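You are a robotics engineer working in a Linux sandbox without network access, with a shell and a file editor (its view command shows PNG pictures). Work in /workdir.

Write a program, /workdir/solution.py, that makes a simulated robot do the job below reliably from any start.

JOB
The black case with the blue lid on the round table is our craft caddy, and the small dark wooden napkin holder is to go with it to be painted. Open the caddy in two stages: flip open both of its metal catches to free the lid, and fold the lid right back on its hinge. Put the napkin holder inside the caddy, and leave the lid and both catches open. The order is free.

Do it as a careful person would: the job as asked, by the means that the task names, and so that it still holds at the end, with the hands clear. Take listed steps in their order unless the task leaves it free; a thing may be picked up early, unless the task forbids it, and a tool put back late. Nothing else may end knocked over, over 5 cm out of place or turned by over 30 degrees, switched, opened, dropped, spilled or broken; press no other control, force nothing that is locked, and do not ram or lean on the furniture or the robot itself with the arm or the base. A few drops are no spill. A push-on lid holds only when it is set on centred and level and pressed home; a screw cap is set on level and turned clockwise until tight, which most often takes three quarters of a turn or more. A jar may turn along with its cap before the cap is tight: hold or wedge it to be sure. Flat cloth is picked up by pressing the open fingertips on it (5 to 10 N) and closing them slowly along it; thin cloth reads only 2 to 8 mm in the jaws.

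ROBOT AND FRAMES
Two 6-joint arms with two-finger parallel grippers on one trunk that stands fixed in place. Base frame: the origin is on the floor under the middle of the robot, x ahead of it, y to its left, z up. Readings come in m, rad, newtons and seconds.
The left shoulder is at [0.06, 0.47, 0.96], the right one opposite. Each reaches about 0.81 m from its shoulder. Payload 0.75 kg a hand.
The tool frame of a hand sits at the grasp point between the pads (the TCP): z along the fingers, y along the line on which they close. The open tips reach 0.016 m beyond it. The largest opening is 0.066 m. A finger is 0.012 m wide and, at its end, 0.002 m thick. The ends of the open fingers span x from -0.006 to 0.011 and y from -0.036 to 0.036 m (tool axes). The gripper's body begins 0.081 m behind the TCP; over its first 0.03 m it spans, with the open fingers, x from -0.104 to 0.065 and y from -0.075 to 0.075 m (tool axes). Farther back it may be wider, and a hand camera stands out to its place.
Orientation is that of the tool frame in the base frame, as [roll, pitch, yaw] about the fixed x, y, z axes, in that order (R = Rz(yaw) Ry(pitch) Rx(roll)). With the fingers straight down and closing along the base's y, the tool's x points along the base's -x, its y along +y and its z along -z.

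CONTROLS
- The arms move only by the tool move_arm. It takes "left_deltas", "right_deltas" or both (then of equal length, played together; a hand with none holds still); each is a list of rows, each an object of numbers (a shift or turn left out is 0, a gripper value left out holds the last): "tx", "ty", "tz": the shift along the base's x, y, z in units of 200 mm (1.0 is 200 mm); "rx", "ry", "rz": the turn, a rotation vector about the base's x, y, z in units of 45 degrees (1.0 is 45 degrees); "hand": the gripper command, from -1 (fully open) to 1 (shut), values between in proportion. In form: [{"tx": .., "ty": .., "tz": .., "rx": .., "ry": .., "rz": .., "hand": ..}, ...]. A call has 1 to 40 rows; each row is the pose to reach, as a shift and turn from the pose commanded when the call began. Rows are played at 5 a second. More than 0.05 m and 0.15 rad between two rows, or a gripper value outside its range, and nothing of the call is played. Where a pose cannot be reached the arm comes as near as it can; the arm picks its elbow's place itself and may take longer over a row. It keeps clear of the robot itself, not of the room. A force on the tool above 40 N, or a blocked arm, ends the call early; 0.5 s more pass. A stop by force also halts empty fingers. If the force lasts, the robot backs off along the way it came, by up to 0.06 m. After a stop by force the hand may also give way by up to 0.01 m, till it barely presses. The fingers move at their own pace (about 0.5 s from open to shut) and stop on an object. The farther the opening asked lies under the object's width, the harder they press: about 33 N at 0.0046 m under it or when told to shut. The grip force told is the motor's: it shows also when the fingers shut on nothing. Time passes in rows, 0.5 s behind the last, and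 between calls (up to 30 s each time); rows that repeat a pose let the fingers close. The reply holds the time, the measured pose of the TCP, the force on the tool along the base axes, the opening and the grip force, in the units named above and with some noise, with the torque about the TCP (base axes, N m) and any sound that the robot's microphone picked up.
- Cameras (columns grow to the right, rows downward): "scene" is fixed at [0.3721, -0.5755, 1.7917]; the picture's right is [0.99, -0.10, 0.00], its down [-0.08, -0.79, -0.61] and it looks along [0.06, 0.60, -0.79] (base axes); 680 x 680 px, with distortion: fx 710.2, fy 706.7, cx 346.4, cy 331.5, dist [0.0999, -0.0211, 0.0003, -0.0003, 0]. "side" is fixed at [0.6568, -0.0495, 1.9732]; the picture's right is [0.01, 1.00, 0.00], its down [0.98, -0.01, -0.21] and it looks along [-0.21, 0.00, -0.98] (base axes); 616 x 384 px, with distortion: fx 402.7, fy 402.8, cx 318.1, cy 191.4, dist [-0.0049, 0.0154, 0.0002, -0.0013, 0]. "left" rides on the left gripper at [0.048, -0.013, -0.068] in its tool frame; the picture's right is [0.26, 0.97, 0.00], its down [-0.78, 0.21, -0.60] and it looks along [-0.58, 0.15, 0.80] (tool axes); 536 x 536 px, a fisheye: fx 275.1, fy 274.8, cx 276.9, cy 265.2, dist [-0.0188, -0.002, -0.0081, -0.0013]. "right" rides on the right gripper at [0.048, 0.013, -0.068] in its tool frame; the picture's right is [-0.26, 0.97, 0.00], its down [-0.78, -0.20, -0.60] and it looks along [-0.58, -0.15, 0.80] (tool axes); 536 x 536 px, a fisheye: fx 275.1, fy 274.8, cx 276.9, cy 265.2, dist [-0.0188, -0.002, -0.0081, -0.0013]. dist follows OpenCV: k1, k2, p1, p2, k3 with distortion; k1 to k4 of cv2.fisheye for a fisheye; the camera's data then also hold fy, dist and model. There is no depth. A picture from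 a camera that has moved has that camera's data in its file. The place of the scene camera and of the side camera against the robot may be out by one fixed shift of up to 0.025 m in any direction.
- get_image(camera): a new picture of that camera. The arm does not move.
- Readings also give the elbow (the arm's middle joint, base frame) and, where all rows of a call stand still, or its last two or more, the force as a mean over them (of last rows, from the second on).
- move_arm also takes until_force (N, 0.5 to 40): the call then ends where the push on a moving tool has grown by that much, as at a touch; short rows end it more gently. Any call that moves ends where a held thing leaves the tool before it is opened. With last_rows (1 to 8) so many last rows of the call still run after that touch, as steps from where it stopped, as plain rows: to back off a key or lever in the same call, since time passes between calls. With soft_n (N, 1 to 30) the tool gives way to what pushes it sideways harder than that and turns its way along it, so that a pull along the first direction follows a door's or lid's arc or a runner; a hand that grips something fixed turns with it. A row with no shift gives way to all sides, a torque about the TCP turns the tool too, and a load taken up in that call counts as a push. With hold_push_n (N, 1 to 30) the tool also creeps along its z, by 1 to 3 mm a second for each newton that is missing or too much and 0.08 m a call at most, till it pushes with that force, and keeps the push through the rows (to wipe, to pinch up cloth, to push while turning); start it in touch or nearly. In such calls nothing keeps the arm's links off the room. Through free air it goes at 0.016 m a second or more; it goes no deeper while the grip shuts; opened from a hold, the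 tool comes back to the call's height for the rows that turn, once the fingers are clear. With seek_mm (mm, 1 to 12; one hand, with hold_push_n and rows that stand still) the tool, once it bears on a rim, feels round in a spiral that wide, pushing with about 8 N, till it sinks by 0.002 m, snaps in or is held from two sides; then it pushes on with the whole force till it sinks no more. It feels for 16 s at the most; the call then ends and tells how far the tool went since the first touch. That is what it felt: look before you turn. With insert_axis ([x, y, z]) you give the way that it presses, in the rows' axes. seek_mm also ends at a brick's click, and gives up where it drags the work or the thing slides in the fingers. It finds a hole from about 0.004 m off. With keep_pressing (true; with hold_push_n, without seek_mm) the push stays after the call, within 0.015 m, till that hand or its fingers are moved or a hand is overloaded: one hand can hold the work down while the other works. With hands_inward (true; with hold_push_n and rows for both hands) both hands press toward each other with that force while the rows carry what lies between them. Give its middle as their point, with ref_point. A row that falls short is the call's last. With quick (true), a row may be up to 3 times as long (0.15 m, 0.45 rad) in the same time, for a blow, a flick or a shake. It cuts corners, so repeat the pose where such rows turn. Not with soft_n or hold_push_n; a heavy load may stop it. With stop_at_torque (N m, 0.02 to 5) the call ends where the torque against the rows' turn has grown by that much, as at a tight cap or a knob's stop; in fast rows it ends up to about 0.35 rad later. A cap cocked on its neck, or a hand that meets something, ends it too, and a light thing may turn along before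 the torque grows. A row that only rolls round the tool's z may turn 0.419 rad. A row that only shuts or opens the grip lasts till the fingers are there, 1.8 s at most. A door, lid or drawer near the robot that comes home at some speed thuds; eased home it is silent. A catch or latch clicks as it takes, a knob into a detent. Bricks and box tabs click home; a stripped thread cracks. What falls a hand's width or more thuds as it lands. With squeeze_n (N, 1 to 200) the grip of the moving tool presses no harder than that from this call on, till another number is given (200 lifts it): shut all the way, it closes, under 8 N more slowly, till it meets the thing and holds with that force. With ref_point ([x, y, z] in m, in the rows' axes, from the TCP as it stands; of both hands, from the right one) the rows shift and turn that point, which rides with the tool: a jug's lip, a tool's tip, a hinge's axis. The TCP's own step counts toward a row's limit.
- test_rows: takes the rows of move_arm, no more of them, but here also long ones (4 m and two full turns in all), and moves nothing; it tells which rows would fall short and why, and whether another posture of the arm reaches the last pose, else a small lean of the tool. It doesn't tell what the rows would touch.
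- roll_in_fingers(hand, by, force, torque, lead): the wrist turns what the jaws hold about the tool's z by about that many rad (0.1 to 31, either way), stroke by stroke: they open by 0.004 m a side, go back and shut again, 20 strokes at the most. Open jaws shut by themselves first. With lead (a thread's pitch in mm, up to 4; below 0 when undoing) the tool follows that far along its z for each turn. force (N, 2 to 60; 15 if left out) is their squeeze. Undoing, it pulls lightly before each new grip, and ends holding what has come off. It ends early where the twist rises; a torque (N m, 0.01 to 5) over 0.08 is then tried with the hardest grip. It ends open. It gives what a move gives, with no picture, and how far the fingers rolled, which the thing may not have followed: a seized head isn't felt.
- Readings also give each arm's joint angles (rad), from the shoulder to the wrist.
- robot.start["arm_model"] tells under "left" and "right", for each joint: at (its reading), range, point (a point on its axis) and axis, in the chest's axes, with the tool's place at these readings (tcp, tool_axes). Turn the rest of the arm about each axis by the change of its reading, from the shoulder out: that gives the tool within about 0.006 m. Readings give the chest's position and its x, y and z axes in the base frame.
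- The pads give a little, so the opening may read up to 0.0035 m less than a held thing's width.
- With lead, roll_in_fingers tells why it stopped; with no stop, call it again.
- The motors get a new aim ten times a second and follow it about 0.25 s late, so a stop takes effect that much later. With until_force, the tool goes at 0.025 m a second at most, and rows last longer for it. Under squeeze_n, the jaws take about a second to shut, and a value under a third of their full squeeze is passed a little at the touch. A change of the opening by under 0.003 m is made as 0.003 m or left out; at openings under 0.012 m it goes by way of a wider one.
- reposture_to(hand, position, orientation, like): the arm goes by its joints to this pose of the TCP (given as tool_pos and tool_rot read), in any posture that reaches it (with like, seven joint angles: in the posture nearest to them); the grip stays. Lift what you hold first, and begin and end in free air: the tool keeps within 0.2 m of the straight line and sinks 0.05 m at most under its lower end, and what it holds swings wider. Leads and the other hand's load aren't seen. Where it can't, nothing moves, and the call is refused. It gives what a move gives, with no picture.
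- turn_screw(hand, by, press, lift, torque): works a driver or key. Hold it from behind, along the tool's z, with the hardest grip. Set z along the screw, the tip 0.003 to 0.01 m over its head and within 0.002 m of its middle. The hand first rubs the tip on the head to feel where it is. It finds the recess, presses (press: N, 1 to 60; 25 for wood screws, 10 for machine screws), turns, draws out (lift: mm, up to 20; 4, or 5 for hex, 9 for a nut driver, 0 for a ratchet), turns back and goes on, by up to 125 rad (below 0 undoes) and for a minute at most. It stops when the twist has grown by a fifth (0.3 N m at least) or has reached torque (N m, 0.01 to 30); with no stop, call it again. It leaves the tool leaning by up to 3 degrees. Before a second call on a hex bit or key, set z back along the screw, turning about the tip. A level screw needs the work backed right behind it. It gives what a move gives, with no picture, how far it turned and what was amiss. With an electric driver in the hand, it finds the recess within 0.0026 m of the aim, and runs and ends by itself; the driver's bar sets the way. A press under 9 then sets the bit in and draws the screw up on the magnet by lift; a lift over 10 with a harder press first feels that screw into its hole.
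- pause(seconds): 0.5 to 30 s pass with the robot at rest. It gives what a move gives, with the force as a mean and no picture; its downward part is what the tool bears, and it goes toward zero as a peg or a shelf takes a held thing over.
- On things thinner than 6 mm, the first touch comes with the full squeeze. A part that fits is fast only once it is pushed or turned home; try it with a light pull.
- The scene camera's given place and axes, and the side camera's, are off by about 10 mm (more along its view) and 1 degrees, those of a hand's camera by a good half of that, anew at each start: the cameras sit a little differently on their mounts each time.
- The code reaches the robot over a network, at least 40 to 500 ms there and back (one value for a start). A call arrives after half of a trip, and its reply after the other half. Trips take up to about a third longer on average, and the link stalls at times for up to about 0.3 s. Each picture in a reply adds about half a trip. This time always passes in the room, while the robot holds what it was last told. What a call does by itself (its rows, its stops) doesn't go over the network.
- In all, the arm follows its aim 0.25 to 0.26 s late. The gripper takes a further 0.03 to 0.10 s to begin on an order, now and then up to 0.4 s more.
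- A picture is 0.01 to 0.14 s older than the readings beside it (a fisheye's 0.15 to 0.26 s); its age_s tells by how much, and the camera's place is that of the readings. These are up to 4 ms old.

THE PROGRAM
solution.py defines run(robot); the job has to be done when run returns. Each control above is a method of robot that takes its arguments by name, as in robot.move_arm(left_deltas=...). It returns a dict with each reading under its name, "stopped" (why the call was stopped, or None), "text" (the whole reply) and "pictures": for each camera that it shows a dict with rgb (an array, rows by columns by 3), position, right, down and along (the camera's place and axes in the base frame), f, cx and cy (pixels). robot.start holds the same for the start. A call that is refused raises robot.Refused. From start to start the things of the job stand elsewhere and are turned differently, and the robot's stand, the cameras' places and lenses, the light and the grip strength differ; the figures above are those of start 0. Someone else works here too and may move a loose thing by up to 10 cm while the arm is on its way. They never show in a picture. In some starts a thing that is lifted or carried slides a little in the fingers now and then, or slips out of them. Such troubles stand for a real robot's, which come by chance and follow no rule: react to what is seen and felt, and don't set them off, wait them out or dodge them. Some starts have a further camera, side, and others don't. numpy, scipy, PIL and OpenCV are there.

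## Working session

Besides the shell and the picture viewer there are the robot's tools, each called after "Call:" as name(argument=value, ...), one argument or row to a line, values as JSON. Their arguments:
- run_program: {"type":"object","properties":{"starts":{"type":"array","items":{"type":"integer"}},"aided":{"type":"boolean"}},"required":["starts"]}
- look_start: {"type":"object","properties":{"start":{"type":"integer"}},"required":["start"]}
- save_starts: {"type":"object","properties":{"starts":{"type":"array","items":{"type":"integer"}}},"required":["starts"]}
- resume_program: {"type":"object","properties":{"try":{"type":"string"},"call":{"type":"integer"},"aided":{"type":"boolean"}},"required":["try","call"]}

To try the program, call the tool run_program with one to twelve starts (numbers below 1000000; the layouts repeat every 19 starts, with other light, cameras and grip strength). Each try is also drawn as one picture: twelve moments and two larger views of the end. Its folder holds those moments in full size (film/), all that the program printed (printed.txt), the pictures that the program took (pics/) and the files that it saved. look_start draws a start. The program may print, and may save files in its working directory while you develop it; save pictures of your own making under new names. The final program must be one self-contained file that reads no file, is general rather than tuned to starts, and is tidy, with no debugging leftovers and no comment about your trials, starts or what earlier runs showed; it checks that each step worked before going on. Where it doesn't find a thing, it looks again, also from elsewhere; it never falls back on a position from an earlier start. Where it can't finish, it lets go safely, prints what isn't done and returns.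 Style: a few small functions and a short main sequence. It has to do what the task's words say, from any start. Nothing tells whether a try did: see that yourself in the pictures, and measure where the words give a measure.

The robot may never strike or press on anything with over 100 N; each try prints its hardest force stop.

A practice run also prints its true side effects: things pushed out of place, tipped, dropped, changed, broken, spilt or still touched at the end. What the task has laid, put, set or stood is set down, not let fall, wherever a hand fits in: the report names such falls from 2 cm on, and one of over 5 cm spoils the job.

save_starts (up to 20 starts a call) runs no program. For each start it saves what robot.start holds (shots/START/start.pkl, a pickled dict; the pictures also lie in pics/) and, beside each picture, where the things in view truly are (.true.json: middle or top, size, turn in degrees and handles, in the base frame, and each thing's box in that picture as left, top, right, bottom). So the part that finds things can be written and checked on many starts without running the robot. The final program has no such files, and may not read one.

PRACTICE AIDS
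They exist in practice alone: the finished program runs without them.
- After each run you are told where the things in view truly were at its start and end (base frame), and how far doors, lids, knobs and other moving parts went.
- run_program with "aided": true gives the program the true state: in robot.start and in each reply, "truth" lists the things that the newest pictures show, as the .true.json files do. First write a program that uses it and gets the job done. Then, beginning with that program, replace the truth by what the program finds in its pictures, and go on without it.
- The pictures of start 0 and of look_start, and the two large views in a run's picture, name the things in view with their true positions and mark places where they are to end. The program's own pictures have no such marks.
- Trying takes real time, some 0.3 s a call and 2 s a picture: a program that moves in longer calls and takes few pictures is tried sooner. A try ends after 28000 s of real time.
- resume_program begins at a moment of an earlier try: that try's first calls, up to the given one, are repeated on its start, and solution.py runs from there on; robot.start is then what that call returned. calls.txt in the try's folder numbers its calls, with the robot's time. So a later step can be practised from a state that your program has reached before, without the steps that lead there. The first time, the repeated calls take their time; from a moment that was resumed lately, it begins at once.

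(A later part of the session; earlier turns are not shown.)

```bash
cd /workdir && cat src/4_arm.py
```

```text
# ---------------------------------------------------------------- an arm

EMPTY, PLATE = 0.0015, 0.012


def sag(side, q):
    """How far the soft joints come to rest from their aim: by weight, and by friction when they were turning forward."""
    heights = apply(links(side, q + np.eye(7, 6, -1))[1], [-0.09 * UP])[:, 0, 2]
    lever = np.degrees(heights[0] - heights[1:])
    return np.array([lever * [0, 2.7, 1.25, 3.8, 2.5, 0],
                     -np.abs(lever) * [0, 2.17, 1.04, 2.2, 0.54, 0] - [0.16, 0.06, 0.12, 0.08, 0.17, 0.2]])


def difference(A, B):
    """The turn, and the shift of the fingertips, that lead from tool pose B to A."""
    return np.r_[rotvec(A @ inv(B)), apply(A, TIP) - apply(B, TIP)]


def in_reach(side, T):
    """T, leaned about the fingertips toward the shoulder if the arm is too short for it."""
    wrist = apply(T, -WRIST * UP) - SHOULDER[side]
    over = norm(wrist) - 0.598
    if over <= 0:
        return T
    axis = np.cross(T[:3, 2], wrist / norm(wrist))
    return spin(axis / norm(axis), min(12, np.degrees(over / WRIST / norm(axis))), apply(T, TIP)) @ T


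class Arm:
    """Moves the true hand. That lies off the readings by the errors of the joints' zeros, and by a small offset."""

    def __init__(self, robot, side):
        self.robot, self.side, self.reply = robot, side, robot.start
        self.aim, self.aim_known = self.reading(), False
        self.opening, self.load = WIDE, None
        self.zeros, self.doubt, self.offset = np.zeros(6), spread(1, 1, 1, 2, 2, 2), np.zeros(3)
        self.way, self.extra_sag = np.zeros(6), np.zeros((2, 6))
        self.eye, self.eye_match = None, -1
        self.find_eye(Picture(robot.start["pictures"][side]))

    def reading(self):
        return pose(self.reply[self.side + "_tool_pos"], Rotation.from_euler("xyz", self.reply[self.side + "_tool_rot"]))

    def angles(self):
        return joints(self.side, self.reading())[0] + self.zeros

    def tool(self):
        return shift(self.offset) @ links(self.side, self.angles())[1]

    def width(self):
        return self.reply[self.side + "_width"]

    def above(self, T):
        return difference(self.tool(), T)[5]

    def find_eye(self, picture):
        """Find the tool's pose in the frame of its camera, from where that sees the open fingers."""
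        fingers = finger_shape(self.width())
        moves = shift(grid(*[np.arange(-0.012, 0.013, 0.0015)] * 2, np.arange(-0.024, 0.025, 0.002)) @ picture.pose[:3, :3].T)
        tool = picture.search("dark", fingers, self.reading(), moves, 4)
        tool, match = picture.fit("dark", fingers, tool, spread(*[0.005] * 3, *[0.01] * 3), picture.pose, (8, 5, 3, 3))
        if match > self.eye_match:
            self.eye, self.eye_match = inv(picture.pose) @ tool, match

    def picture(self):
        reply = self.robot.get_image(camera=self.side)
        picture = Picture(reply["pictures"][self.side])
        if self.width() > 0.06 and self.eye_match < 0.8:
            self.find_eye(picture)
        picture.pose = self.tool() @ inv(self.eye)
        carried = [] if self.load is None else placed(self.load, HOLDER)
        picture.cover = placed(self.eye, finger_shape(self.width()) + carried, IGNORED)
        return picture

    def look_at_load(self):
        """See how the holder lies in the fingers, and tell whether that is as it was thought."""
        picture, tool, thought = self.picture(), self.tool(), self.load
        picture.cover = picture.cover[:-len(HOLDER)]
        T, match = find_in_hand(picture, tool, tool @ self.load)
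        if match > 0.5:
            self.load = inv(tool) @ T
        return (apart(thought, self.load) < (0.008, 6)).all()

    def check_load(self):
        if not self.look_at_load():
            raise Setback("the napkin holder has slid in the fingers")

    def leverage(self):
        """How the tool turns and shifts with a degree of each joint."""
        here, *turned = links(self.side, self.angles() + np.eye(7, 6, -1))[1]
        return np.column_stack([difference(T, here) for T in turned])

    def slack(self):
        """Covariance of the tool's pose."""
        return self.leverage() @ self.doubt @ self.leverage().T + spread(*[0.008] * 3, *[0.005] * 3)

    def correct(self, tool, slack):
        """Take note that the tool was seen at this pose: a step of a Kalman filter for the zeros."""
        J = self.leverage()
        gain = self.doubt @ J.T @ inv(slack)
        self.zeros = self.zeros + gain @ difference(tool, shift(-self.offset) @ self.tool())
        self.doubt = self.doubt - gain @ J @ self.doubt
        self.offset = self.offset + difference(tool, self.tool())[3:]

    def play(self, aims, openings):
        """Send the aims as they are; tells whether the robot played them all."""
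        for i in range(0, len(aims), 40):
            rows = [dict(zip(("tx", "ty", "tz", "rx", "ry", "rz", "hand"), map(float, [
                *(T - self.aim)[:3, 3] / 0.2, *rotvec(T @ inv(self.aim)) / (np.pi / 4), 1 - 2 * opening / WIDE])))
                for T, opening in zip(aims[i:i + 40], openings[i:i + 40])]
            self.reply = self.robot.move_arm(**{self.side + "_deltas": rows})
            self.aim, self.opening = aims[i + len(rows) - 1], openings[i + len(rows) - 1]
            if self.load is not None and self.width() < EMPTY:
                self.load = None
                raise Setback("the napkin holder slipped out of the fingers")
            if self.reply["stopped"] or "out of reach" in self.reply["text"]:
                self.aim, self.aim_known = self.reading(), False
                return False
        return True

    def angles_for(self, T):
        return joints(self.side, in_reach(self.side, shift(-self.offset) @ T))[0]

    def aims_for(self, goals):
        """Aims that bring the soft arm through the goals."""
        aims, before = [self.aim], self.angles()
        for q in map(self.angles_for, goals):
            self.way, before = np.clip(self.way + (q - before) / 0.1, -1, 1), q
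            weight, friction = sag(self.side, q) + self.extra_sag
            aim = q - self.zeros - weight - self.way * friction
            aim[2] = max(aim[2], 9)
            aims += between(aims[-1], links(self.side, aim)[1], 0.048, 0.145)
        return aims[1:] + aims[-1:]

    def move(self, path, opening=None, step=0.03):
        """Follow the path. Joint friction can trip the force stop, so go on as long as there is progress."""
        goals = [T for A, B in zip([self.tool(), *path], path) for T in between(A, B, step, 0.12)]
        opening, left = self.opening if opening is None else opening, np.inf
        while not self.play(aims := self.aims_for(goals), [opening] * len(aims)):
            goals = goals[np.argmin([norm(difference(T, self.tool()) * np.repeat([0.15, 1], 3)) for T in goals]):]
            if (apart(goals[-1], self.tool()) < (0.004, 6)).all():
                return
            if len(goals) >= left:
                raise Setback(f"the {self.side} arm is blocked")
            left = len(goals)

    def settle(self, path, opening=None, step=0.03, within=0.002):
        """Follow the path through free air, and learn how the joints sag till the hand rests on its end."""
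        for _ in range(5):
            self.move(path, opening, step)
            if not self.aim_known or np.abs(self.angles() - self.angles_for(path[-1])).max() > 2.5:
                self.renew_aim(path[-1])
            error = np.clip(self.angles() - self.angles_for(path[-1]), -1.5, 1.5)
            self.extra_sag = np.clip(self.extra_sag + 0.4 * np.array([error, error * self.way]), -1.5, 1.5)
            if norm(difference(self.tool(), path[-1])[3:]) < within:
                return
            path = path[-1:]

    def travel(self, goal, blocks, opening=None):
        """Go to the goal by a way that is clear of the blocks."""
        way = route(self.side, self.tool(), goal, blocks, max(self.opening, opening or 0), self.load)
        if not self.aim_known or opening not in (None, self.opening):
            self.settle(way[:4], step=0.042, within=0.02)
            way = way[4:]
        self.settle(way, opening, 0.042, 0.008)

    def renew_aim(self, goal):
        """Rows count from the robot's last aim, which isn't told at the start or after a stop: set it outright."""
        aim = self.aims_for([goal])[-1]
        self.reply = self.robot.reposture_to(hand=self.side, position=aim[:3, 3].tolist(),
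                                             orientation=Rotation.from_matrix(aim[:3, :3]).as_euler("xyz").tolist(),
                                             like=list(self.reply[self.side + "_joint angles"]))
        self.aim, self.aim_known = aim, not self.reply["stopped"]

    def press(self, T, force):
        """Come down on T till the soft arm presses there with about that force."""
        depth = max(force * norm((T[:3, 3] - SHOULDER[self.side])[:2])**2 / 240, 0.005)
        for _ in range(4):
            goal = shift((min(self.above(T), 0.005) - depth) * UP) @ T
            self.move([goal], step=0.01)
            if self.above(goal) > 0.7 * depth:
                return

    def grip(self, *openings, sink=0.0):
        """Work the fingers through the openings while the arm holds still, or sinks so far in each row."""
        openings += openings[-1:] * 2
        aims = shift(np.outer(np.arange(1, len(openings) + 1), -sink * UP)) @ self.aim
        if not self.play(aims, openings):
            self.play([self.aim] * 3, openings[-3:])
```

```bash
cd /workdir && sed -n 1,330p src/5_job.py
```

```text
# ---------------------------------------------------------------- what is known of the table

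LOOKOUTS = list(grid([0.52], (0.28, 0.05, -0.4), [TABLE]))


class Table(Scene):
    """The things on the table as they were last seen, and the arms that work on them."""

    def __init__(self, robot):
        super().__init__()
        self.robot = robot
        self.arms = {side: Arm(robot, side) for side in SHOULDER}
        self.cameras, self.touched = {}, False
        self.home = self.picked_at = None

    def carrier(self):
        return next((arm for arm in self.arms.values() if arm.load is not None), None)

    def free_sides(self):
        return [side for side, arm in self.arms.items() if arm.load is None]

    def park(self, side):
        arm, goal = self.arms[side], links(side, PARKED)[1]
        if apart(arm.tool(), goal)[0] > 0.05:
            arm.travel(goal, self.blocks(), WIDE if arm.load is None else None)

    def withdraw(self):
        for side in SHOULDER:
            self.park(side)

    def bring(self, side, goal, opening=None, height=0.04):
        """Get the other arm out of the way and bring this one to the goal."""
        self.park(OTHER[side])
        self.arms[side].travel(goal, self.blocks(height), opening)
        return self.arms[side]

    def overlook(self, point, sides=()):
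        """Bring the empty hand that does it most easily to where it looks down on the point."""
        plans = [plan_view(self, side, self.arms[side].eye, point) for side in sides or self.free_sides()]
        plan = feasible(min(plans, key=lambda p: p.cost), "a good place to look from")
        return self.bring(plan.side, plan.path[0], WIDE)

    def fixed_picture(self, name):
        picture = Picture(self.robot.get_image(camera=name)["pictures"][name])
        picture.pose = self.cameras.get(name, picture.pose)
        return picture

    def views(self, points=()):
        """Pictures of the table, each with how far off a thing may seem in it: from fixed cameras, then from the hands."""
        for name in self.cameras:
            yield self.fixed_picture(name), ON_TABLE
        for point in points:
            yield self.overlook(point).picture(), SEEN_FROM_HAND

    def survey(self):
        """Find the caddy, and set the fixed cameras right by it and by a hand's view of it."""
        pictures = {name: self.fixed_picture(name) for name in sorted(set(self.robot.start["pictures"]) - set(SHOULDER))}
        seen = {name: T for name in pictures for T, match in [find_caddy(pictures[name])] if match > 0.5}
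        self.caddy = level(next(iter(seen.values())) if seen else self.look_round())
        arm = self.overlook(apply(self.caddy, LID_TOP * UP))
        self.register(arm, 0.056, spread(0, 0, 0.015, 0.03, 0.03, 0))
        error = arm.offset * [1, 1, 0]
        arm.offset = arm.offset - error
        self.caddy = self.home = shift(-error) @ self.caddy
        self.cameras = {name: self.caddy @ inv(T) @ pictures[name].pose for name, T in seen.items() if apart(T, self.caddy)[1] < 15}
        for name, picture in pictures.items():
            picture.pose = self.cameras.get(name, picture.pose)
        pictures.update({side: Picture(self.robot.start["pictures"][side]) for side in SHOULDER})
        self.clutter = [p for picture in pictures.values() for p in find_clutter(self.behind_caddy(picture))]

    def look_round(self):
        for y in (-0.2, 0.1):
            T, match = find_caddy(self.overlook(np.array([0.55, y, TABLE + LID_TOP])).picture())
            if match > 0.4:
                return T
        raise Setback("the caddy is not to be seen")

    def register(self, arm, reach=0.016, caddy_slack=0, least=0.3):
        """Learn from the hand's view of the caddy where the hand truly is. Returns the picture."""
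        picture = arm.picture()
        tool, slack = arm.tool(), arm.slack() + caddy_slack
        T = picture.search("blue", self.shape(), self.caddy, slides(reach, 0.008), 8)
        T, match = picture.fit("blue", self.shape(), T, slack, shift(apply(tool, TIP)), shifted=(T - self.caddy)[:3, 3])
        if match < least:
            raise Setback("the hand doesn't see the caddy where it should be")
        arm.correct(self.caddy @ inv(T) @ tool, slack)
        picture.pose = self.caddy @ inv(T) @ picture.pose
        return picture

    def spot_caddy(self, picture, slack):
        """Where the picture shows the caddy, or None."""
        fits = [picture.fit("blue", self.shape(), self.caddy, slack, reaches=(12, 8, 5, 4, 3))]
        T = picture.search("blue", self.shape(), self.caddy, slides(0.152, 0.008, (-12, -6, 0, 6, 12), self.caddy[:3, 3]), 5)
        fits += [picture.fit("blue", self.shape(), T, slack, reaches=(12, 8, 5, 4, 3))]
        T, match = max(fits, key=lambda f: f[1])
        return level(T) if match > 0.45 else None

    def glance(self):
        """Where a fixed camera shows the caddy; where it is expected if an arm hides it."""
        return next((T for view in self.views() if (T := self.spot_caddy(*view)) is not None), self.caddy)

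    def track(self):
        """See where the caddy stands now. A move that isn't the robot's own gives it a new home."""
        for picture, slack in self.views([apply(self.caddy, RIM * UP)]):
            T = self.spot_caddy(picture, slack)
            if T is not None:
                if not self.touched and apart(T, self.caddy)[0] > 0.02:
                    self.home = T @ inv(self.caddy) @ self.home
                self.caddy, self.touched = T, False
                return
        raise Setback("the caddy is not to be seen")

    def approach(self, plan, what):
        """Bring the hand to the start of the plan, and make sure from there of where the caddy is."""
        empty = self.arms[feasible(plan, what).side].load is None
        arm = self.bring(plan.side, plan.path[0], WIDE if empty else None, 0.04 * empty)
        if (apart(self.glance(), self.caddy) > (0.015, 4)).any():
            raise Setback("the caddy has been moved")
        if not empty:
            arm.check_load()
        if self.lid == 0:
            self.register(arm)
        else:
            with suppress(Setback):
                self.register(arm, 0.024, least=0.55)
        self.touched = True
        return arm

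    def read_catch(self, arm, u):
        """See from the hand how much of the lid the hook still covers."""
        angles = (FREED, 12.0, 6.0, 0.0)
        self.catches[u] = FREED
        picture = self.register(arm)
        shapes = [caddy_shape({**self.catches, u: a}, 0) for a in angles]
        points = grid(u + np.linspace(-0.012, 0.012, 7), np.linspace(-0.135, -0.078, 39), (0.15, 0.165, 0.183))
        self.catches[u] = angles[picture.likeliest(self.caddy, shapes, points)]

    def read_lid(self):
        angles = (0.0, 55.0, 65.0, 75.0, 85.0, LID_OPEN)
        points = apply(lid_turn(angles), grid(np.linspace(-0.18, 0.18, 19), np.linspace(-0.09, 0.09, 10), [0.15])).reshape(-1, 3)
        picture, _ = next(self.views([apply(self.caddy, RIM * UP)]))
        self.lid = angles[picture.likeliest(self.caddy, [caddy_shape(self.catches, a) for a in angles], points)]

    def behind_caddy(self, picture):
        """The picture, with the caddy noted as something that hides part of it."""
        picture.cover = picture.cover + placed(inv(picture.pose) @ self.caddy, self.shape(), IGNORED)
        return picture

    def find_holder(self):
        """See where the holder is now. Once a hand has had it, it may lie anywhere, and on any of its sides."""
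        for T in self.standing_holders() if self.picked_at is None else self.lying_holders():
            self.holder = T
            return
        raise Setback("the napkin holder is not to be seen")

    def standing_holders(self):
        near = [] if self.holder is None else [self.holder[:3, 3]]
        for picture, slack in self.views(near + LOOKOUTS):
            T, match = find_standing(self.behind_caddy(picture), self.caddy, slack)
            if match > 0.55:
                yield level(T)

    def lying_holders(self):
        for point in self.likely_spots():
            with suppress(Setback):
                picture = self.overlook(point).picture()
                T, match = find_lying(picture if self.in_caddy(point) else self.behind_caddy(picture), point)
                if match > (0.55 if self.in_caddy(point) else 0.66):
                    yield T

    def likely_spots(self):
        """Points of the ground near which the holder may lie: where it was left, in the caddy, and at dark shapes."""
        if self.holder is not None:
            middle = apply(self.holder, HOLDER_MIDDLE)
            yield np.r_[middle[:2], TABLE + FLOOR * self.in_caddy(middle)]
        yield from filter(self.in_caddy, apply(self.caddy, grid((-0.08, 0.08), [0], [FLOOR])))
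        self.withdraw()
        for picture, _ in self.views(LOOKOUTS):
            yield from (T[:3, 3] for T, _ in islice(dark_shapes(self.behind_caddy(picture), self.caddy), 1))

    def holder_stowed(self):
        self.find_holder()
        return self.in_caddy(apply(self.holder, HOLDER_MIDDLE))


# ---------------------------------------------------------------- sliding the caddy into reach and back

def take_handle(arm, path):
    """Come down astride the carrying handle till the fingertips touch the lid, and grip it."""
    arm.settle(path[1:2], 0.05)
    arm.press(path[2], 4)
    arm.grip(0)
    if not 0.012 < arm.width() < 0.032:
        arm.grip(0.05)
        arm.move(path[1::-1])
        raise Setback("the fingers missed the caddy's handle")


def slide_caddy(table, target):
    """Slide the caddy by its handle, and on by as much as it lags behind the soft arm."""
    plan = plan_slide(table, target)
    arm = table.approach(plan, "the caddy's handle")
    take_handle(arm, plan.path)
    goal = shift(arm.above(plan.path[2]) * UP) @ plan.path[3]
    try:
        arm.move([goal], step=0.008)
        table.caddy = target
        lag = target @ inv(table.glance())
        if (apart(lag @ target, target) < (0.03, 12)).all():
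            arm.move([lag @ goal], step=0.004)
    finally:
        arm.grip(0.05)
    arm.move([arm.tool() @ inv(plan.path[3]) @ plan.path[4]])
    table.track()
    if apart(table.caddy, target)[0] > 0.025:
        raise Setback("the caddy didn't come along")


def make_reachable(table, cost_in, centre, radii, turns):
    """Slide the caddy to a place round centre if it has strayed from there, or if that makes the coming work much easier."""
    strayed = (apart(table.caddy, centre) > (max(radii) + 0.008, max(turns) + 5)).any()
    least, choice = IMPOSSIBLE if strayed else cost_in(table, IMPOSSIBLE) - 3, None
    if least < 4:
        return
    for turn, (radius, angle) in product(turns, [(0, 0), *product(radii, range(100, 261, 20))]):
        target = shift(apply(spin(UP, angle), radius * U)) @ centre @ spin(UP, turn)
        cost = (apart(target, table.home) / (0.03, 10)).sum() + crowding(table, target)
        if cost < least:
            cost += plan_slide(table, target).cost / 2
        if cost < least:
            cost += cost_in(table.but(caddy=target), least - cost)
        if cost < least:
            least, choice = cost, target
    if choice is not None:
        slide_caddy(table, choice)


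# ---------------------------------------------------------------- the catches

def land(arm, near, on_lid, inward, force):
    """Press the fingertips on the lid; land them anew if they skid inward."""
    nudge = 0
    for _ in range(3):
        arm.settle([shift(nudge * inward) @ near], 0)
        arm.press(shift(nudge * inward) @ on_lid, force)
        skid = difference(arm.tool(), on_lid)[3:] @ inward
        if skid < 0.0025:
            return
        nudge -= min(skid, 0.003)


def unwedge(arm, caddy, on_lid):
    """Free a fingertip that is wedged at the hook's edge, by taking the hook along round its arc."""
    edge = np.array([0, HOOK_EDGE, LID_TOP])
    arc = apply(spin(U, np.arange(15, 91, 15), PIVOT), [edge])[:, 0] - edge
    arm.move(shift(arc @ caddy[:3, :3].T) @ on_lid, 0, step=0.012)
    arm.move([shift(0.08 * UP) @ arm.tool()])


def release_catch(table, u, attempt):
    """Press the shut fingertips on the lid behind the hook and spread them: one holds the caddy, one pushes the hook."""
    plan, inward = plan_release(table, u), table.caddy[:3, 1]
    arm = table.approach(plan, "a catch")
    above, near, on_lid = shift((0, 0.002, -0.002)[attempt % 3] * inward) @ plan.path
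    land(arm, near, on_lid, inward, 20 if attempt else 16)
    arm.grip(*np.linspace(0.013, 0.055, 7), sink=0.0005)
    if 0.016 < arm.width() < 0.045:
        unwedge(arm, table.caddy, on_lid)
    arm.move([near, above])
    arm.grip(WIDE)
    table.track()
    table.read_catch(arm, u)
    if table.catches[u] < FREE:
        raise Setback("a catch stays shut")


def fold_catch(table, u):
    """Push the freed catch out and down till the fingertip rests on it at its stop."""
    plan = plan_fold(table, u)
    arm = table.approach(plan, "a catch")
    arm.settle(plan.path[1:2], 0)
    for stroke in (plan.path[2:4], plan.path[4:9], plan.path[9:-2]):
        arm.move(stroke, step=0.012)
        held_up = arm.above(stroke[-1])
        if held_up > 0.007:
            break
    at_stop = RIM - 0.035 + 0.005 < apply(inv(table.caddy) @ arm.tool(), TIP)[2] < RIM + 0.015 and held_up > 0.005
    arm.settle([shift(0.03 * UP) @ arm.tool(), plan.path[-1]], within=0.01)
    arm.grip(WIDE)
    table.track()
    if table.lid == 0:
        table.read_catch(arm, u)
    if table.catches[u] < FREE or not at_stop:
        raise Setback("a catch isn't right open")
    table.catches[u] = CATCH_OPEN


def catch_cost(u, scene, limit):
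    """How hard the work that is left on that catch would be, if that is under the limit."""
    cost = 1.5 * plan_release(scene, u).cost if scene.catches[u] < FREE else 0
    return max(cost, 1.5 * plan_fold(scene, u).cost) if cost < limit else cost


def open_catch(table, attempt, u):
    table.track()
    make_reachable(table, partial(catch_cost, u), table.caddy, np.arange(0.025, 0.16, 0.025), [0])
    if table.catches[u] < FREE:
        release_catch(table, u, attempt)
    fold_catch(table, u)


# ---------------------------------------------------------------- the lid

def swing_by_fingertips(arm, path):
    arm.settle(path[1:2], 0)
    arm.move(path[2:], step=0.012)


def swing_by_handle(arm, path):
    """Once it is past upright, the lid leans on the open fingertips and is let down on them."""
    take_handle(arm, path)
    try:
        arm.move(path[3:-3], step=0.012)
    finally:
        arm.grip(0.045)
    arm.move(path[-3:], step=0.012)
```

```bash
cd /workdir && sed -n '331,$p' src/5_job.py; cat dev/wrap.py; cat dev/mk.sh; cat dev/lg.sh
```

```text
def plan_lid(scene, sides):
    """The easier way to swing the lid: a plan, and the function that carries it out."""
    if scene.lid > 0:
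        return plan_push(scene, sides), swing_by_fingertips
    return min((plan_lip(scene, sides), swing_by_fingertips), (plan_handle(scene, sides), swing_by_handle), key=lambda p: p[0].cost)


def lid_first_cost(scene, limit):
    cost = plan_lid(scene, scene.free_sides())[0].cost
    if cost < limit and scene.holder is not None:
        cost += plan_pick(scene.but(lid=LID_OPEN), SHOULDER)[0] / 4
    return cost


def holder_first_cost(scene, limit):
    """How hard the rest is if one hand takes the holder out of the lid's way first; and that hand."""
    options = [(IMPOSSIBLE, None)]
    for side in SHOULDER if scene.holder is not None and limit > 4 else ():
        cost = 4 + plan_lid(scene.but(holder=None), [OTHER[side]])[0].cost
        options.append((cost + plan_pick(scene, [side])[0] / 4 if cost < limit else cost, side))
    return min(options, key=lambda o: o[0])


def lid_cost(scene, limit):
    cost = lid_first_cost(scene, limit)
    return min(cost, holder_first_cost(scene, min(cost, limit))[0])


def open_lid(table, attempt):
    if attempt:
        table.read_lid()
    table.track()
    if table.lid == LID_OPEN:
        return
    if table.carrier() is None:
        table.find_holder()
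    if table.lid == 0:
        make_reachable(table, lid_cost, table.home, [0.026], [0, -14, 14])
    late = lid_first_cost(table, IMPOSSIBLE)
    early, side = holder_first_cost(table, late)
    if early < late:
        pick_holder(table, [side])
    plan, swing = plan_lid(table, table.free_sides())
    swing(table.approach(plan, "the lid"), plan.path)
    table.lid = LID_OPEN
    table.park(plan.side)
    table.read_lid()
    table.track()
    if table.lid != LID_OPEN:
        raise Setback("the lid isn't right back")


# ---------------------------------------------------------------- the napkin holder

def take_plate(arm, holder, grip):
    """Go in on the holder with that grip and shut the fingers; draw back if they miss."""
    before, halfway, on_plate = pick_path(holder, grip)[1:4]
    arm.settle([before], AJAR, within=0.003)
    arm.move([halfway], step=0.015)
    arm.move([on_plate], 0.022, step=0.006)
    arm.grip(0)
    if not EMPTY < arm.width() < PLATE:
        arm.grip(0.026)
        arm.move([before])
        raise Setback("the fingers missed the napkin holder")
    arm.load = inv(grip)


def pick_holder(table, sides):
    """Look at the holder from close by, and take it by one of its plates."""
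    cost, side, grip = plan_pick(table, sides)
    if cost == IMPOSSIBLE:
        raise Setback("the napkin holder is out of reach")
    arm = table.bring(side, pick_path(table.holder, grip)[0], WIDE, height=0)
    T, match = find_nearby(table.behind_caddy(arm.picture()), HOLDER, table.holder, 0.015)
    if match < 0.5:
        raise Setback("the napkin holder is not where it was")
    take_plate(arm, T, grip)
    table.holder, table.picked_at = None, table.holder
    arm.move(feasible(plan_lift(table, side, arm.tool(), arm.load), "a way to lift the napkin holder").path, step=0.015)


def hand_over(table, giver, grip, stand):
    """Hold the holder out at stand, let the other hand look at it and take it with that grip, and draw back."""
    taker, given = table.arms[OTHER[giver.side]], stand @ inv(giver.load)
    table.bring(giver.side, given, height=0).check_load()
    blocks = table.but(holder=stand).blocks(0) + [(given, (-0.105, -0.06, -0.25), (0.065, 0.06, -0.06))]
    taker.travel(stand @ grip @ shift(-0.1 * UP), blocks, WIDE)
    shape = HOLDER + placed(inv(giver.load), finger_shape(giver.width()), IGNORED)
    T, match = find_nearby(taker.picture(), shape, giver.tool() @ giver.load, 0.024)
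    if match < 0.65:
        giver.check_load()
    take_plate(taker, T if match > 0.45 else stand, grip)
    giver.load = None
    giver.grip(0.026)
    giver.move([given @ shift(-0.08 * UP)], step=0.02)
    taker.look_at_load()


def landing(tool, load, ground):
    """Poses near tool that bring the holder's lower end down on the ground, and then the other."""
    holder = tool @ load
    ends = apply(holder, [-0.05 * U, 0.05 * U])
    tilt = np.degrees(np.arcsin(holder[2, 0]))
    arc = apply(spin(holder[:3, 1], np.linspace(0, tilt, 4), apply(tool, TIP)), ends[[ends[:, 2].argmin()]])[:, 0]
    return shift([*arc[-1, :2], ground] - arc) @ tool


def set_down(arm, path, ground, leeway):
    """Lower the holder along the path till it stands on the ground, at most leeway too high; let go and draw back.

    Returns the pose in which it was left."""
    try:
        arm.settle([path[0], shift(0.035 * UP) @ landing(path[2], arm.load, ground)[0]], step=0.02, within=0.004)
        for _ in range(3):
            arc = landing(path[2], arm.load, ground)
            arm.move(arc, step=0.01)
            arm.press(arc[-1], 5)
            arm.look_at_load()
            if apply(arm.tool() @ arm.load, [-0.05 * U, 0.05 * U])[:, 2].max() < ground + leeway:
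                break
        else:
            raise Setback("the napkin holder doesn't get down to the ground")
        arm.move([shift(-0.002 * UP) @ arm.tool()])
        stand, arm.load = arm.tool() @ arm.load, None
        arm.grip(0.015, 0.026)
        return stand
    finally:
        arm.move([shift(0.05 * UP) @ arm.tool(), path[0]], step=0.02)


def put_back(table, attempt):
    """Stand the holder on the table again if a hand has it."""
    if arm := table.carrier():
        plan = feasible(plan_put_back(table, arm.side, inv(arm.load), table.picked_at), "a free place on the table")
        table.holder = set_down(table.bring(arm.side, plan.path[0], height=0), plan.path, TABLE, 0.015 + 0.005 * attempt)


def deliver(table, attempt):
    """Take the holder into the caddy, by way of the other hand if need be."""
    arm = table.carrier()
    arm.look_at_load()
    [(cost, grip, stand)] = plan_delivery(table, arm.side, arm.tool() @ arm.load, inv(arm.load)[None], PIVOTS)
    if cost == IMPOSSIBLE:
        put_back(table, attempt)
        raise Setback("the napkin holder has to be gripped anew")
    if grip is not None:
        hand_over(table, arm, grip, stand)
    arm = table.carrier()
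    plan = plan_place(table, arm.side, inv(arm.load), PIVOTS)
    table.holder = set_down(table.approach(plan, "the inside of the caddy"), plan.path, TABLE + FLOOR, 0.013 + 0.003 * attempt)


def stow_holder(table, attempt):
    table.track()
    if table.carrier() is None:
        if table.holder_stowed():
            return
        pick_holder(table, SHOULDER)
    deliver(table, attempt)
    if not table.holder_stowed():
        raise Setback("the napkin holder is not in the caddy")


# ---------------------------------------------------------------- the job

def look_over(table, attempt):
    table.survey()
    table.find_holder()


def check_catches(table, attempt):
    """Fold a catch down once more if the holder stood so close to it that it may have been nudged."""
    table.track()
    for u in CATCHES:
        if distance(apply(table.picked_at, HOLDER_POINTS), [table.catch_block(u)]).min() < 0.04:
            fold_catch(table, u)


def finish(table, attempt):
    """Get the hands empty and clear."""
    put_back(table, attempt)
    table.withdraw()


def persist(table, attempts, step, *args):
    """Try the step till it works, and tell whether it did."""
    for attempt in range(attempts):
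        try:
            step(table, attempt, *args)
            return True
        except (Setback, table.robot.Refused) as setback:
            print(f"Setback: {setback}.")
    return False


def run(robot):
    table = Table(robot)
    if not persist(table, 3, look_over):
        print("Not done: nothing, as the caddy and the napkin holder were not both found.")
    elif not all(persist(table, 7, open_catch, u) for u in sorted(CATCHES, key=lambda u: -apply(table.caddy, u * U)[0])):
        print("Not done: a catch, the lid and the napkin holder.")
    elif not persist(table, 5, open_lid):
        print("Not done: the lid and the napkin holder.")
    elif not persist(table, 8, stow_holder):
        print("Not done: the napkin holder is not in the caddy.")
    elif not persist(table, 3, check_catches):
        print("Not made sure: that both catches are still right open.")
    if not persist(table, 5, finish):
        print("Not done: the hands are not clear.")


# ======== DEV WRAPPER
import builtins, time, pickle, traceback, functools, inspect
np.set_printoptions(precision=1, suppress=True, linewidth=200)
_S = {'n': 0, 'truth': {}, 'table': None, 'calls': 0}
def log(*a):
    with open('log.txt', 'a') as f: builtins.print(*a, file=f)
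def print(*a):
    builtins.print(*a); log('PRINT', *a)
def _note(r):
    _S['calls'] += 1
    for x in r.get('truth') or []: _S['truth'][x['name']] = x
def _state():
    T = _S['truth']
    if not T: return ''
    return 'TRUE ' + ' '.join(f"{T[k]['now']:.0f}" for k in sorted(T) if 'tool box' in k and 'now' in T[k]) + ''.join(
        f" {k[:3]}{T[k].get('centre')}{T[k].get('yaw', T[k].get('turn', ''))}/{T[k].get('tilt')}" for k in ('tool box', 'napkin holder') if k in T)
def _p(T):
    return 'None' if T is None else f"({T[0,3]:.3f},{T[1,3]:.3f},{np.degrees(np.arctan2(T[1,0],T[0,0])):.0f})"
class _Robot:
    def __init__(s, r): s.r = r; s.start = r.start; s.Refused = r.Refused; _note(r.start)
    def __getattr__(s, k):
        def call(**kw):
            r = getattr(s.r, k)(**kw); _note(r)
            if k != 'get_image':
                for l in r['text'].split('\n'):
                    if 'out of reach' in l or not l.startswith(('time', 'left', 'right', 'chest', 'stops so', 'stopped in')): log('     >', l[:200])
            return r
        return call
def _wrap(owner, name, after):
    f = owner[name] if isinstance(owner, dict) else getattr(owner, name)
    @functools.wraps(f)
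    def g(*a, **k):
        r = f(*a, **k); after(r, *a, **k); return r
    if isinstance(owner, dict): owner[name] = g
    else: setattr(owner, name, g)
def _before(name):
    f = globals()[name]
    @functools.wraps(f)
    def g(*a, **k):
        log(f"== {name} #{_S['calls']-1}", *[x for x in a if isinstance(x, (int, float))]); return f(*a, **k)
    globals()[name] = g
def _tip(arm):
    t = _S['table']
    return '' if t is None or t.caddy is None else (1000 * apply(inv(t.caddy) @ arm.tool(), TIP)).round().astype(int)
def _played(r, arm, aims, op, **k):
    r = None if r else (arm.reply['stopped'] or 'short')
    log(f"  .{arm.side[0]} #{_S['calls']-1} n{len(aims)} tip{_tip(arm)} F{np.round(arm.reply[arm.side + '_ft_force']).astype(int)} w{1000*arm.width():.1f} d{joints(arm.side, arm.reading())[1]:.3f}", (r or '').replace('the force on the tool passed its limit', 'F')[:50])
_wrap(Arm, 'play', _played)
_wrap(Arm, 'move', lambda r, arm, path, *a, **k: log('    ~err', (1000 * difference(arm.tool(), path[-1])[3:]).round().astype(int), *arm.extra_sag))
_wrap(Arm, 'press', lambda r, arm, T, f: log(f"  pressed {f} above {1000*arm.above(T):.1f} tip{_tip(arm)} F{np.round(arm.reply[arm.side + '_ft_force']).astype(int)};"))
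_wrap(Arm, 'renew_aim', lambda r, arm, g: log('    ~renew', (1000 * difference(arm.reading(), arm.aim)[3:]).round().astype(int)))
_wrap(Arm, 'find_eye', lambda r, arm, p: log('  eye', arm.side, 1000 * (arm.eye - inv(p.pose) @ arm.reading())[:3, 3], f"m{_S['fit'][3][1]:.2f}"))
def _fitted(r, pic, channel, shape, T, slack, *a, **k): _S['fit'] = (pic, channel, shape, r); _S['pose'] = pic.pose
_wrap(Picture, 'fit', _fitted)
def _overlay(tag, pic, channel, shape, T):
    im = np.ascontiguousarray(np.asarray(pic.lens['rgb'])[..., ::-1])
    X, N, off, ok = pic.offsets(channel, placed(inv(pic.pose) @ T, shape), 3)
    for y, x, o, good in zip(*pic.pixels(X), off, ok):
        cv2.circle(im, (int(round(x)), int(round(y))), 1, (0, 255, 0) if good and abs(o) < 1.3 else (0, 255, 255) if good else (0, 0, 255), -1)
    cv2.imwrite(f"ov{_S['calls']-1:03d}_{tag}.jpg", im)
def _registered(pic, t, arm, *a, **k):
    log(f"  register {arm.side[0]} #{_S['calls']-1} m{_S['fit'][3][1]:.2f} new{_S['innov'][0]}{_S['innov'][1]} z{arm.zeros}")
    _overlay('reg', pic, 'blue', t.shape(), t.caddy)
_wrap(Table, 'register', _registered)
_wrap(Table, 'survey', lambda r, t: log('  survey', _p(t.caddy), list(t.cameras), [(1000 * p[:2]).round() for p in t.clutter], _state()))
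_wrap(Table, 'track', lambda r, t: log(f"  track m{_S['fit'][3][1]:.2f}", _p(t.caddy), f'away {1000*norm((t.caddy-t.home)[:3,3]):.0f}', _state()))
_wrap(Table, 'read_catch', lambda r, t, *a: log('  catches', list(t.catches.values())))
_wrap(Table, 'read_lid', lambda r, t: log('  lid', t.lid, _state()))
def _spotted(r, pic, *a):
    log(f"  holder m{r[1]:.2f}", _p(r[0]), '' if r[0] is None else f'z{r[0][2,3]:.3f}', _state())
    if r[0] is not None: _overlay('hold', pic, 'dark', HOLDER, r[0])
_wrap(globals(), 'find_standing', _spotted)
def _nearby(r, pic, shape, T, *a):
    log(f"  nearby #{_S['calls']-1} m{r[1]:.2f}", 1000 * (inv(T) @ r[0])[:3, 3], np.degrees(rotvec(inv(T) @ r[0])), _state())
    _overlay('near', pic, 'tint', shape, r[0])
    pickle.dump((pic.lens, pic.pose, [(s.points, s.kind) for s in pic.cover], [(s.points, s.kind) for s in shape], T, a, _S['truth'].get('napkin holder')), open(f"near{_S['calls']-1:03d}.pkl", 'wb'))
_wrap(globals(), 'find_nearby', _nearby)
_wrap(Table, '__init__', lambda r, t, *a: _S.update(table=t))
_approach = Table.approach
def _approach2(t, plan, what):
    log(f'  plan {what} {plan.side} cost {plan.cost:.1f} z', np.array2string((inv(t.caddy) @ plan.path[2])[:3, 2], precision=2), f'd{joints(plan.side, plan.path)[1].max():.3f}')
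    return _approach(t, plan, what)
Table.approach = _approach2
_wrap(globals(), 'plan_pick', lambda r, *a: log('  pick', f'{r[0]:.1f}', r[1], None if r[2] is None else round(np.degrees(np.arctan2(r[2][0,2], -r[2][2,2])))))
for _n in 'slide_caddy release_catch fold_catch open_lid swing_by_fingertips swing_by_handle pick_holder hand_over set_down'.split(): _before(_n)
def _routed(way, side, start, goal, blocks, opening, load):
    hand = hand_points(opening, 0) if load is None else np.vstack([hand_points(opening, 0), apply(load, HOLDER_POINTS)])
    g = np.minimum(distance(apply(way, hand), blocks).min(-1), arm_gap(side, way, blocks))
    log(f'    ~route {side[0]} legs {len(way)//12} gap min {1000*g.min():.0f} ends {1000*g[0]:.0f} {1000*g[-1]:.0f}')
_wrap(globals(), 'route', _routed)
_SAG = []
def _sagged(r, arm, path, *a, **k):
    _SAG.append((arm.side, inspect.stack()[2].function, joints(arm.side, arm.aim)[0], joints(arm.side, arm.reading())[0], arm.angles_for(path[-1]) - arm.zeros, arm.way.copy(), arm.aim_known, arm.load is not None))
    pickle.dump(_SAG, open('sag.pkl', 'wb'))
_wrap(Arm, 'move', _sagged)
_correct = Arm.correct
def _correct2(arm, tool, slack):
    d = difference(tool, arm.tool()); _S['innov'] = (1000 * d[3:]).round().astype(int), np.degrees(d[:3]); _correct(arm, tool, slack)
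Arm.correct = _correct2
def _held(r, pic, tool, T):
    log(f"  held #{_S['calls']-1} m{r[1]:.2f} tilt {np.degrees(np.arccos(min(1, r[0][2,2]))):.0f} tip", (1000*apply(inv(r[0])@tool,TIP)).round().astype(int), 'was', (1000*apply(inv(T)@tool,TIP)).round().astype(int), f'turn {apart(T, r[0])[1]:.0f}', (1000 * apply(r[0], 0.0375 * UP)).round().astype(int), _state().split('nap')[-1])
    _overlay('held', pic, 'tint', HOLDER, r[0])
    pickle.dump((pic.lens, pic.pose, [(s.points, s.kind) for s in pic.cover], tool, T, _S['truth'].get('napkin holder')), open(f"held{_S['calls']-1:03d}.pkl", 'wb'))
_wrap(globals(), 'find_in_hand', _held)
def _fallen(r, pic, point):
    log(f"  fallen #{_S['calls']-1} m{r[1]:.2f} at", (1000*point).round().astype(int), (1000 * apply(r[0], 0.0375 * UP)).round().astype(int), r[0][2, :3], _state().split('nap')[-1])
    _overlay('fall', pic, 'tint', HOLDER, r[0])
    pickle.dump((pic.lens, pic.pose, [(s.points, s.kind) for s in pic.cover], point, _S['truth'].get('napkin holder')), open(f"fall{_S['calls']-1:03d}.pkl", 'wb'))
_wrap(globals(), 'find_lying', _fallen)
_wrap(globals(), 'plan_lift', lambda r, sc, side, tool, load: log(f'  lift {r.cost:.1f}', (1000 * (r.path[-1] - tool)[:3, 3]).round()))
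_run = run
def run(robot):
    t0 = time.process_time()
    try: _run(_Robot(robot))
    except Exception: log(traceback.format_exc()); raise
    finally: log('END', _state(), f'cpu {time.process_time()-t0:.0f}s')
#!/bin/bash
cd /workdir; cat src/[0-9]*.py > solution.py; [ "$1" = final ] || cat dev/wrap.py >> solution.py; python -c "import solution"
#!/bin/bash
# lg.sh folder [mid|all]
if [ "$2" = all ]; then cat $1/log.txt; elif [ "$2" = mid ]; then grep -v "    ~" $1/log.txt; else grep -vE "^ +(~|\.[lr] .*[0-9] ?$|eye)" $1/log.txt; fi | sed -E 's/ +/ /g' | cut -c1-170
```

```bash
cd /workdir && dev/mk.sh && ls runs | tail -20 && dev/lg.sh runs/034_start93 | grep -v "^ pick " | tail -60
```

```text
030_start66
031_start66
032_start66
033_start66
033_start73
033_start74
033_start75
033_start76
033_start77
033_start78
033_start79
034_start100
034_start74
034_start78
034_start80
034_start81
034_start82
034_start93
034_start97
035_start81
 pressed 16 above -1.1 tip[106 -77 180] F[ 2 -8 23];
 track m0.73 (0.444,0.054,-172) away 146 TRUE 95 25 -0 too[0.449, 0.061, 0.891]-172.0/0 nap[0.59, 0.242, 0.867]179.0/0
 register l #70 m0.88 new[-1 -1 1][-0.1 0.2 0. ] z[ 0.2 0.1 0.1 -2.6 0.3 3.5]
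 catches [95.0, 22.0]
== fold_catch #70 0.112
 plan a catch left cost 0.2 z [ 0. 0.14 -0.99] d0.509
 register l #73 m0.80 new[3 0 1][ 0.2 -0.5 0.1] z[ 0.2 0.1 0. -2.6 0.2 3.5]
 track m0.59 (0.444,0.054,-172) away 146 TRUE 95 95 -0 too[0.449, 0.061, 0.891]-172.0/0 nap[0.59, 0.242, 0.867]179.0/0
 register l #82 m0.84 new[0 0 0][ 0.2 -0.5 0.2] z[ 0.1 0.1 0. -2.5 0.2 3.4]
 catches [95.0, 22.0]
== open_lid #82 0
 track m0.61 (0.444,0.054,-172) away 146 TRUE 95 95 -0 too[0.449, 0.061, 0.891]-172.0/0 nap[0.59, 0.242, 0.867]179.0/0
 holder m0.69 (0.584,0.235,-1) z0.830 TRUE 95 95 -0 too[0.449, 0.061, 0.891]-172.0/0 nap[0.59, 0.242, 0.867]179.0/0
== slide_caddy #84
 plan the caddy's handle right cost 2.5 z [-0.64 -0.21 -0.74] d0.566
 register r #88 m0.83 new[-3 -2 0][-0.1 -0.2 0. ] z[-0.2 0. 0.2 -1.6 1. 1.5]
 pressed 4 above 5.7 tip[ 35 -2 189] F[-13 -19 1];
 track m0.87 (0.572,-0.015,-171) away 27 TRUE 95 95 -0 too[0.578, -0.007, 0.891]-171.0/0 nap[0.59, 0.242, 0.867]179.0/0
 plan the lid right cost 2.6 z [-0.64 -0.16 -0.75] d0.576
 register r #103 m0.83 new[-3 0 -1][ 0.2 -0.5 0.1] z[-0. -0.1 0.4 -1.8 0.8 1.6]
== swing_by_handle #103
 pressed 4 above 3.4 tip[ 28 -3 186] F[-19 -18 -2];
 lid 105.0 TRUE 95 95 105 too[0.574, -0.02, 0.891]-169.0/0 nap[0.59, 0.242, 0.867]179.0/0
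 track m0.89 (0.568,-0.027,-169) away 40 TRUE 95 95 105 too[0.574, -0.02, 0.891]-169.0/0 nap[0.59, 0.242, 0.867]179.0/0
 track m0.90 (0.568,-0.027,-169) away 40 TRUE 95 95 105 too[0.574, -0.02, 0.891]-169.0/0 nap[0.59, 0.242, 0.867]179.0/0
 holder m0.87 (0.584,0.235,-1) z0.830 TRUE 95 95 105 too[0.574, -0.02, 0.891]-169.0/0 nap[0.59, 0.242, 0.867]179.0/0
== pick_holder #118
 nearby #120 m0.81 [ 3.8 -2. -1.2] [ 0.4 -0.5 0.2] TRUE 95 95 105 too[0.574, -0.02, 0.891]-169.0/0 nap[0.59, 0.242, 0.867]179.0/0
 lift 2.3 [-40. 60. 30.]
 held #126 m0.80 tilt 0 tip [-19 22 38] was [-20 22 38] turn 0 [544 283 893] [0.547, 0.292, 0.892]178.0/1
== hand_over #126
 held #129 m0.81 tilt 1 tip [-19 22 38] was [-19 22 38] turn 1 [ 434 62 1031] [0.44, 0.07, 1.031]91.0/1
 nearby #131 m0.79 [ 0.2 1.6 -5.2] [ 0. -0.5 0.1] TRUE 95 95 105 too[0.574, -0.02, 0.891]-169.0/0 nap[0.439, 0.07, 1.031]91.0/1
 held #140 m0.85 tilt 0 tip [ 22 -22 34] was [ 20 -22 38] turn 1 [ 437 63 1027] [0.441, 0.071, 1.03]92.0/1
 plan the inside of the caddy right cost 0.9 z [-0.68 -0.18 -0.71] d0.562
 held #145 m0.82 tilt 0 tip [ 22 -22 35] was [ 22 -22 34] turn 0 [ 570 -31 1021] [0.575, -0.023, 1.024]26.0/0
== set_down #146 0.834 0.013
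 pressed 5 above -3.0 tip[ 27 -16 36] F[3 3 7];
 held #150 m0.81 tilt 0 tip [ 22 -22 35] was [ 22 -22 35] turn 1 [568 -26 869] [0.574, -0.018, 0.872]26.0/0
 fallen #157 m0.91 at [568 -25 834] [567 -29 870] [-0. -0. 1.] [0.574, -0.018, 0.871]26.0/0
 track m0.83 (0.568,-0.027,-169) away 39 TRUE 95 95 105 too[0.574, -0.02, 0.891]-169.0/0 nap[0.574, -0.018, 0.871]26.0/0
== fold_catch #158 -0.112
 plan a catch left cost 4.7 z [-0.81 0.24 -0.54] d0.590
 register l #161 m0.80 new[3 5 2][ 0.1 -0.1 0.2] z[ 0.2 0.1 -0.1 -2.5 0.3 3.5]
 track m0.83 (0.568,-0.027,-169) away 40 TRUE 95 95 105 too[0.574, -0.02, 0.891]-169.0/0 nap[0.574, -0.018, 0.871]26.0/0
PRINT Setback: a catch isn't right open.
 track m0.83 (0.568,-0.027,-169) away 40 TRUE 95 95 105 too[0.574, -0.02, 0.891]-169.0/0 nap[0.574, -0.018, 0.871]26.0/0
== fold_catch #172 -0.112
 plan a catch left cost 4.7 z [-0.81 0.24 -0.54] d0.591
 register l #175 m0.81 new[0 1 0][ 0.1 -0.1 0. ] z[ 0.2 0.1 -0.1 -2.5 0.3 3.5]
 track m0.84 (0.568,-0.027,-169) away 40 TRUE 95 95 105 too[0.574, -0.02, 0.891]-169.0/0 nap[0.574, -0.018, 0.871]26.0/0
PRINT Setback: a catch isn't right open.
 track m0.83 (0.568,-0.027,-169) away 40 TRUE 95 95 105 too[0.574, -0.02, 0.891]-169.0/0 nap[0.574, -0.018, 0.871]26.0/0
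== fold_catch #184 -0.112
 plan a catch left cost 4.7 z [-0.81 0.24 -0.54] d0.591
 register l #187 m0.79 new[0 0 0][ 0. -0.1 -0. ] z[ 0.3 0.1 -0.1 -2.5 0.3 3.5]
 track m0.84 (0.568,-0.027,-169) away 40 TRUE 95 95 105 too[0.574, -0.02, 0.891]-169.0/0 nap[0.574, -0.018, 0.871]26.0/0
PRINT Setback: a catch isn't right open.
PRINT Not made sure: that both catches are still right open.
END TRUE 95 95 105 too[0.574, -0.02, 0.891]-169.0/0 nap[0.574, -0.018, 0.871]26.0/0 cpu 73s
```

```bash
cd /workdir && cat dev/p5.py dev/lay.py dev/ed.py; ls runs/035_start81 runs/035_start81/pics
```

```text
# offline: which slides would be chosen
from lay import *; G=load(); globals().update(G); import sys,time
from multiprocessing import Pool
P=lambda t:shift([t[0],t[1],TABLE])@spin(UP,float(t[2]))
REEL={0:(.5,-.522),1:(.6,-.3),2:(.5,-.378),3:(.63,-.44),4:(.457,-.4),5:(.464,-.4),6:(.55,-.484),7:(.59,-.58),8:(.55,-.471),9:(.546,-.5),10:(.468,-.3),11:(.5,-.469),12:(.461,-.4),13:(.5,-.325),14:(.5,-.369),15:(.5,-.564),16:(.5,-.415),17:(.5,-.429),18:(.5,-.429)}
class Fake(Scene):
    def free_sides(self): return list(SHOULDER)
def one(s):
    t=Fake(); t.caddy=t.home=P(LAY[s][0]); t.holder=P(LAY[s][1]); t.clutter=[np.array([*REEL[s],.85])]; o=[f'{s:2}']; t0=time.time()
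    def slide(t,target): o.append(f'slide{(1000*(target-t.home)[:2,3]).round().astype(int)}t{np.degrees(rotvec(target@inv(t.home))[2]):.0f}c{crowding(t,target):.1f}s{plan_slide(t,target).cost:.1f}'); t.caddy=target
    G['slide_caddy']=slide
    for u in sorted(CATCHES,key=lambda u:-apply(t.caddy,u*U)[0]):
        make_reachable(t,partial(catch_cost,u),t.caddy,np.arange(0.025,0.16,0.025),[0])
        o.append('/'.join(f'{p.cost:.1f}{p.side[0]}' for p in (plan_release(t,u),plan_fold(t,u)))); t.catches[u]=CATCH_OPEN
    make_reachable(t,lid_cost,t.home,[0.026],[0,-14,14])
    l=lid_first_cost(t,np.inf); e=holder_first_cost(t,l)[0]; p,f=plan_lid(t,SHOULDER); o.append(f'late{l:.1f} early{e:.1f} {f.__name__[9:]}{p.cost:.1f}{p.side[0]}')
    t.lid=LID_OPEN if l<=e else 0.0; c,sd,g=plan_pick(t,SHOULDER); o.append(f'pick{c:.1f}{sd} {time.time()-t0:.0f}s')
    return ' '.join(o)
print('\n'.join(Pool(2).map(one,[int(a) for a in sys.argv[1:]] or LAY,1)))
import numpy as np
LAY={0:((.515,-.152,-15),(.511,.102,-57)),1:((.527,-.061,-9),(.563,.248,-100)),2:((.496,-.01,-159),(.516,.269,-104)),3:((.637,-.144,-12),(.549,.182,-88)),4:((.528,-.177,-30),(.506,.264,-47)),5:((.519,.055,-176),(.48,.302,37)),6:((.649,-.195,-41),(.544,.286,60)),7:((.619,-.299,-170),(.569,.132,-155)),8:((.641,-.141,-115),(.617,.196,-10)),9:((.505,-.287,166),(.528,.26,-69)),10:((.558,-.055,2),(.529,.391,-44)),11:((.522,-.105,-136),(.541,.234,-49)),12:((.5,-.016,-101),(.484,.289,15)),13:((.539,.019,-56),(.569,.329,118)),14:((.492,.087,7),(.573,.325,-168)),15:((.638,-.226,-87),(.423,.143,110)),16:((.494,-.163,-178),(.548,.33,4)),17:((.589,.017,-172),(.491,.253,178)),18:((.612,-.103,-138),(.475,.3,103))}
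def load(*names):
    import glob
    g={}; exec(''.join(open(f).read() for f in sorted(glob.glob('/workdir/src/[0-9]*.py'))),g); return g
def rep(f,a,b):
    f='/workdir/src/'+f if '/' not in f else f
    s=open(f).read(); assert s.count(a)==1,(f,a,s.count(a)); open(f,'w').write(s.replace(a,b))
def cut(f,a,b,new):
    f='/workdir/src/'+f if '/' not in f else f
    s=open(f).read(); assert s.count(a)==1,(f,a,s.count(a)); i=s.index(a); j=s.index(b,i+1) if b else len(s); open(f,'w').write(s[:i]+new+s[j:])
runs/035_start81:
calls.txt
film
film.png
pics
printed.txt
solution.py

runs/035_start81/pics:
137_scene.json
137_scene.png
138_side.json
138_side.png
139_right.json
139_right.png
```

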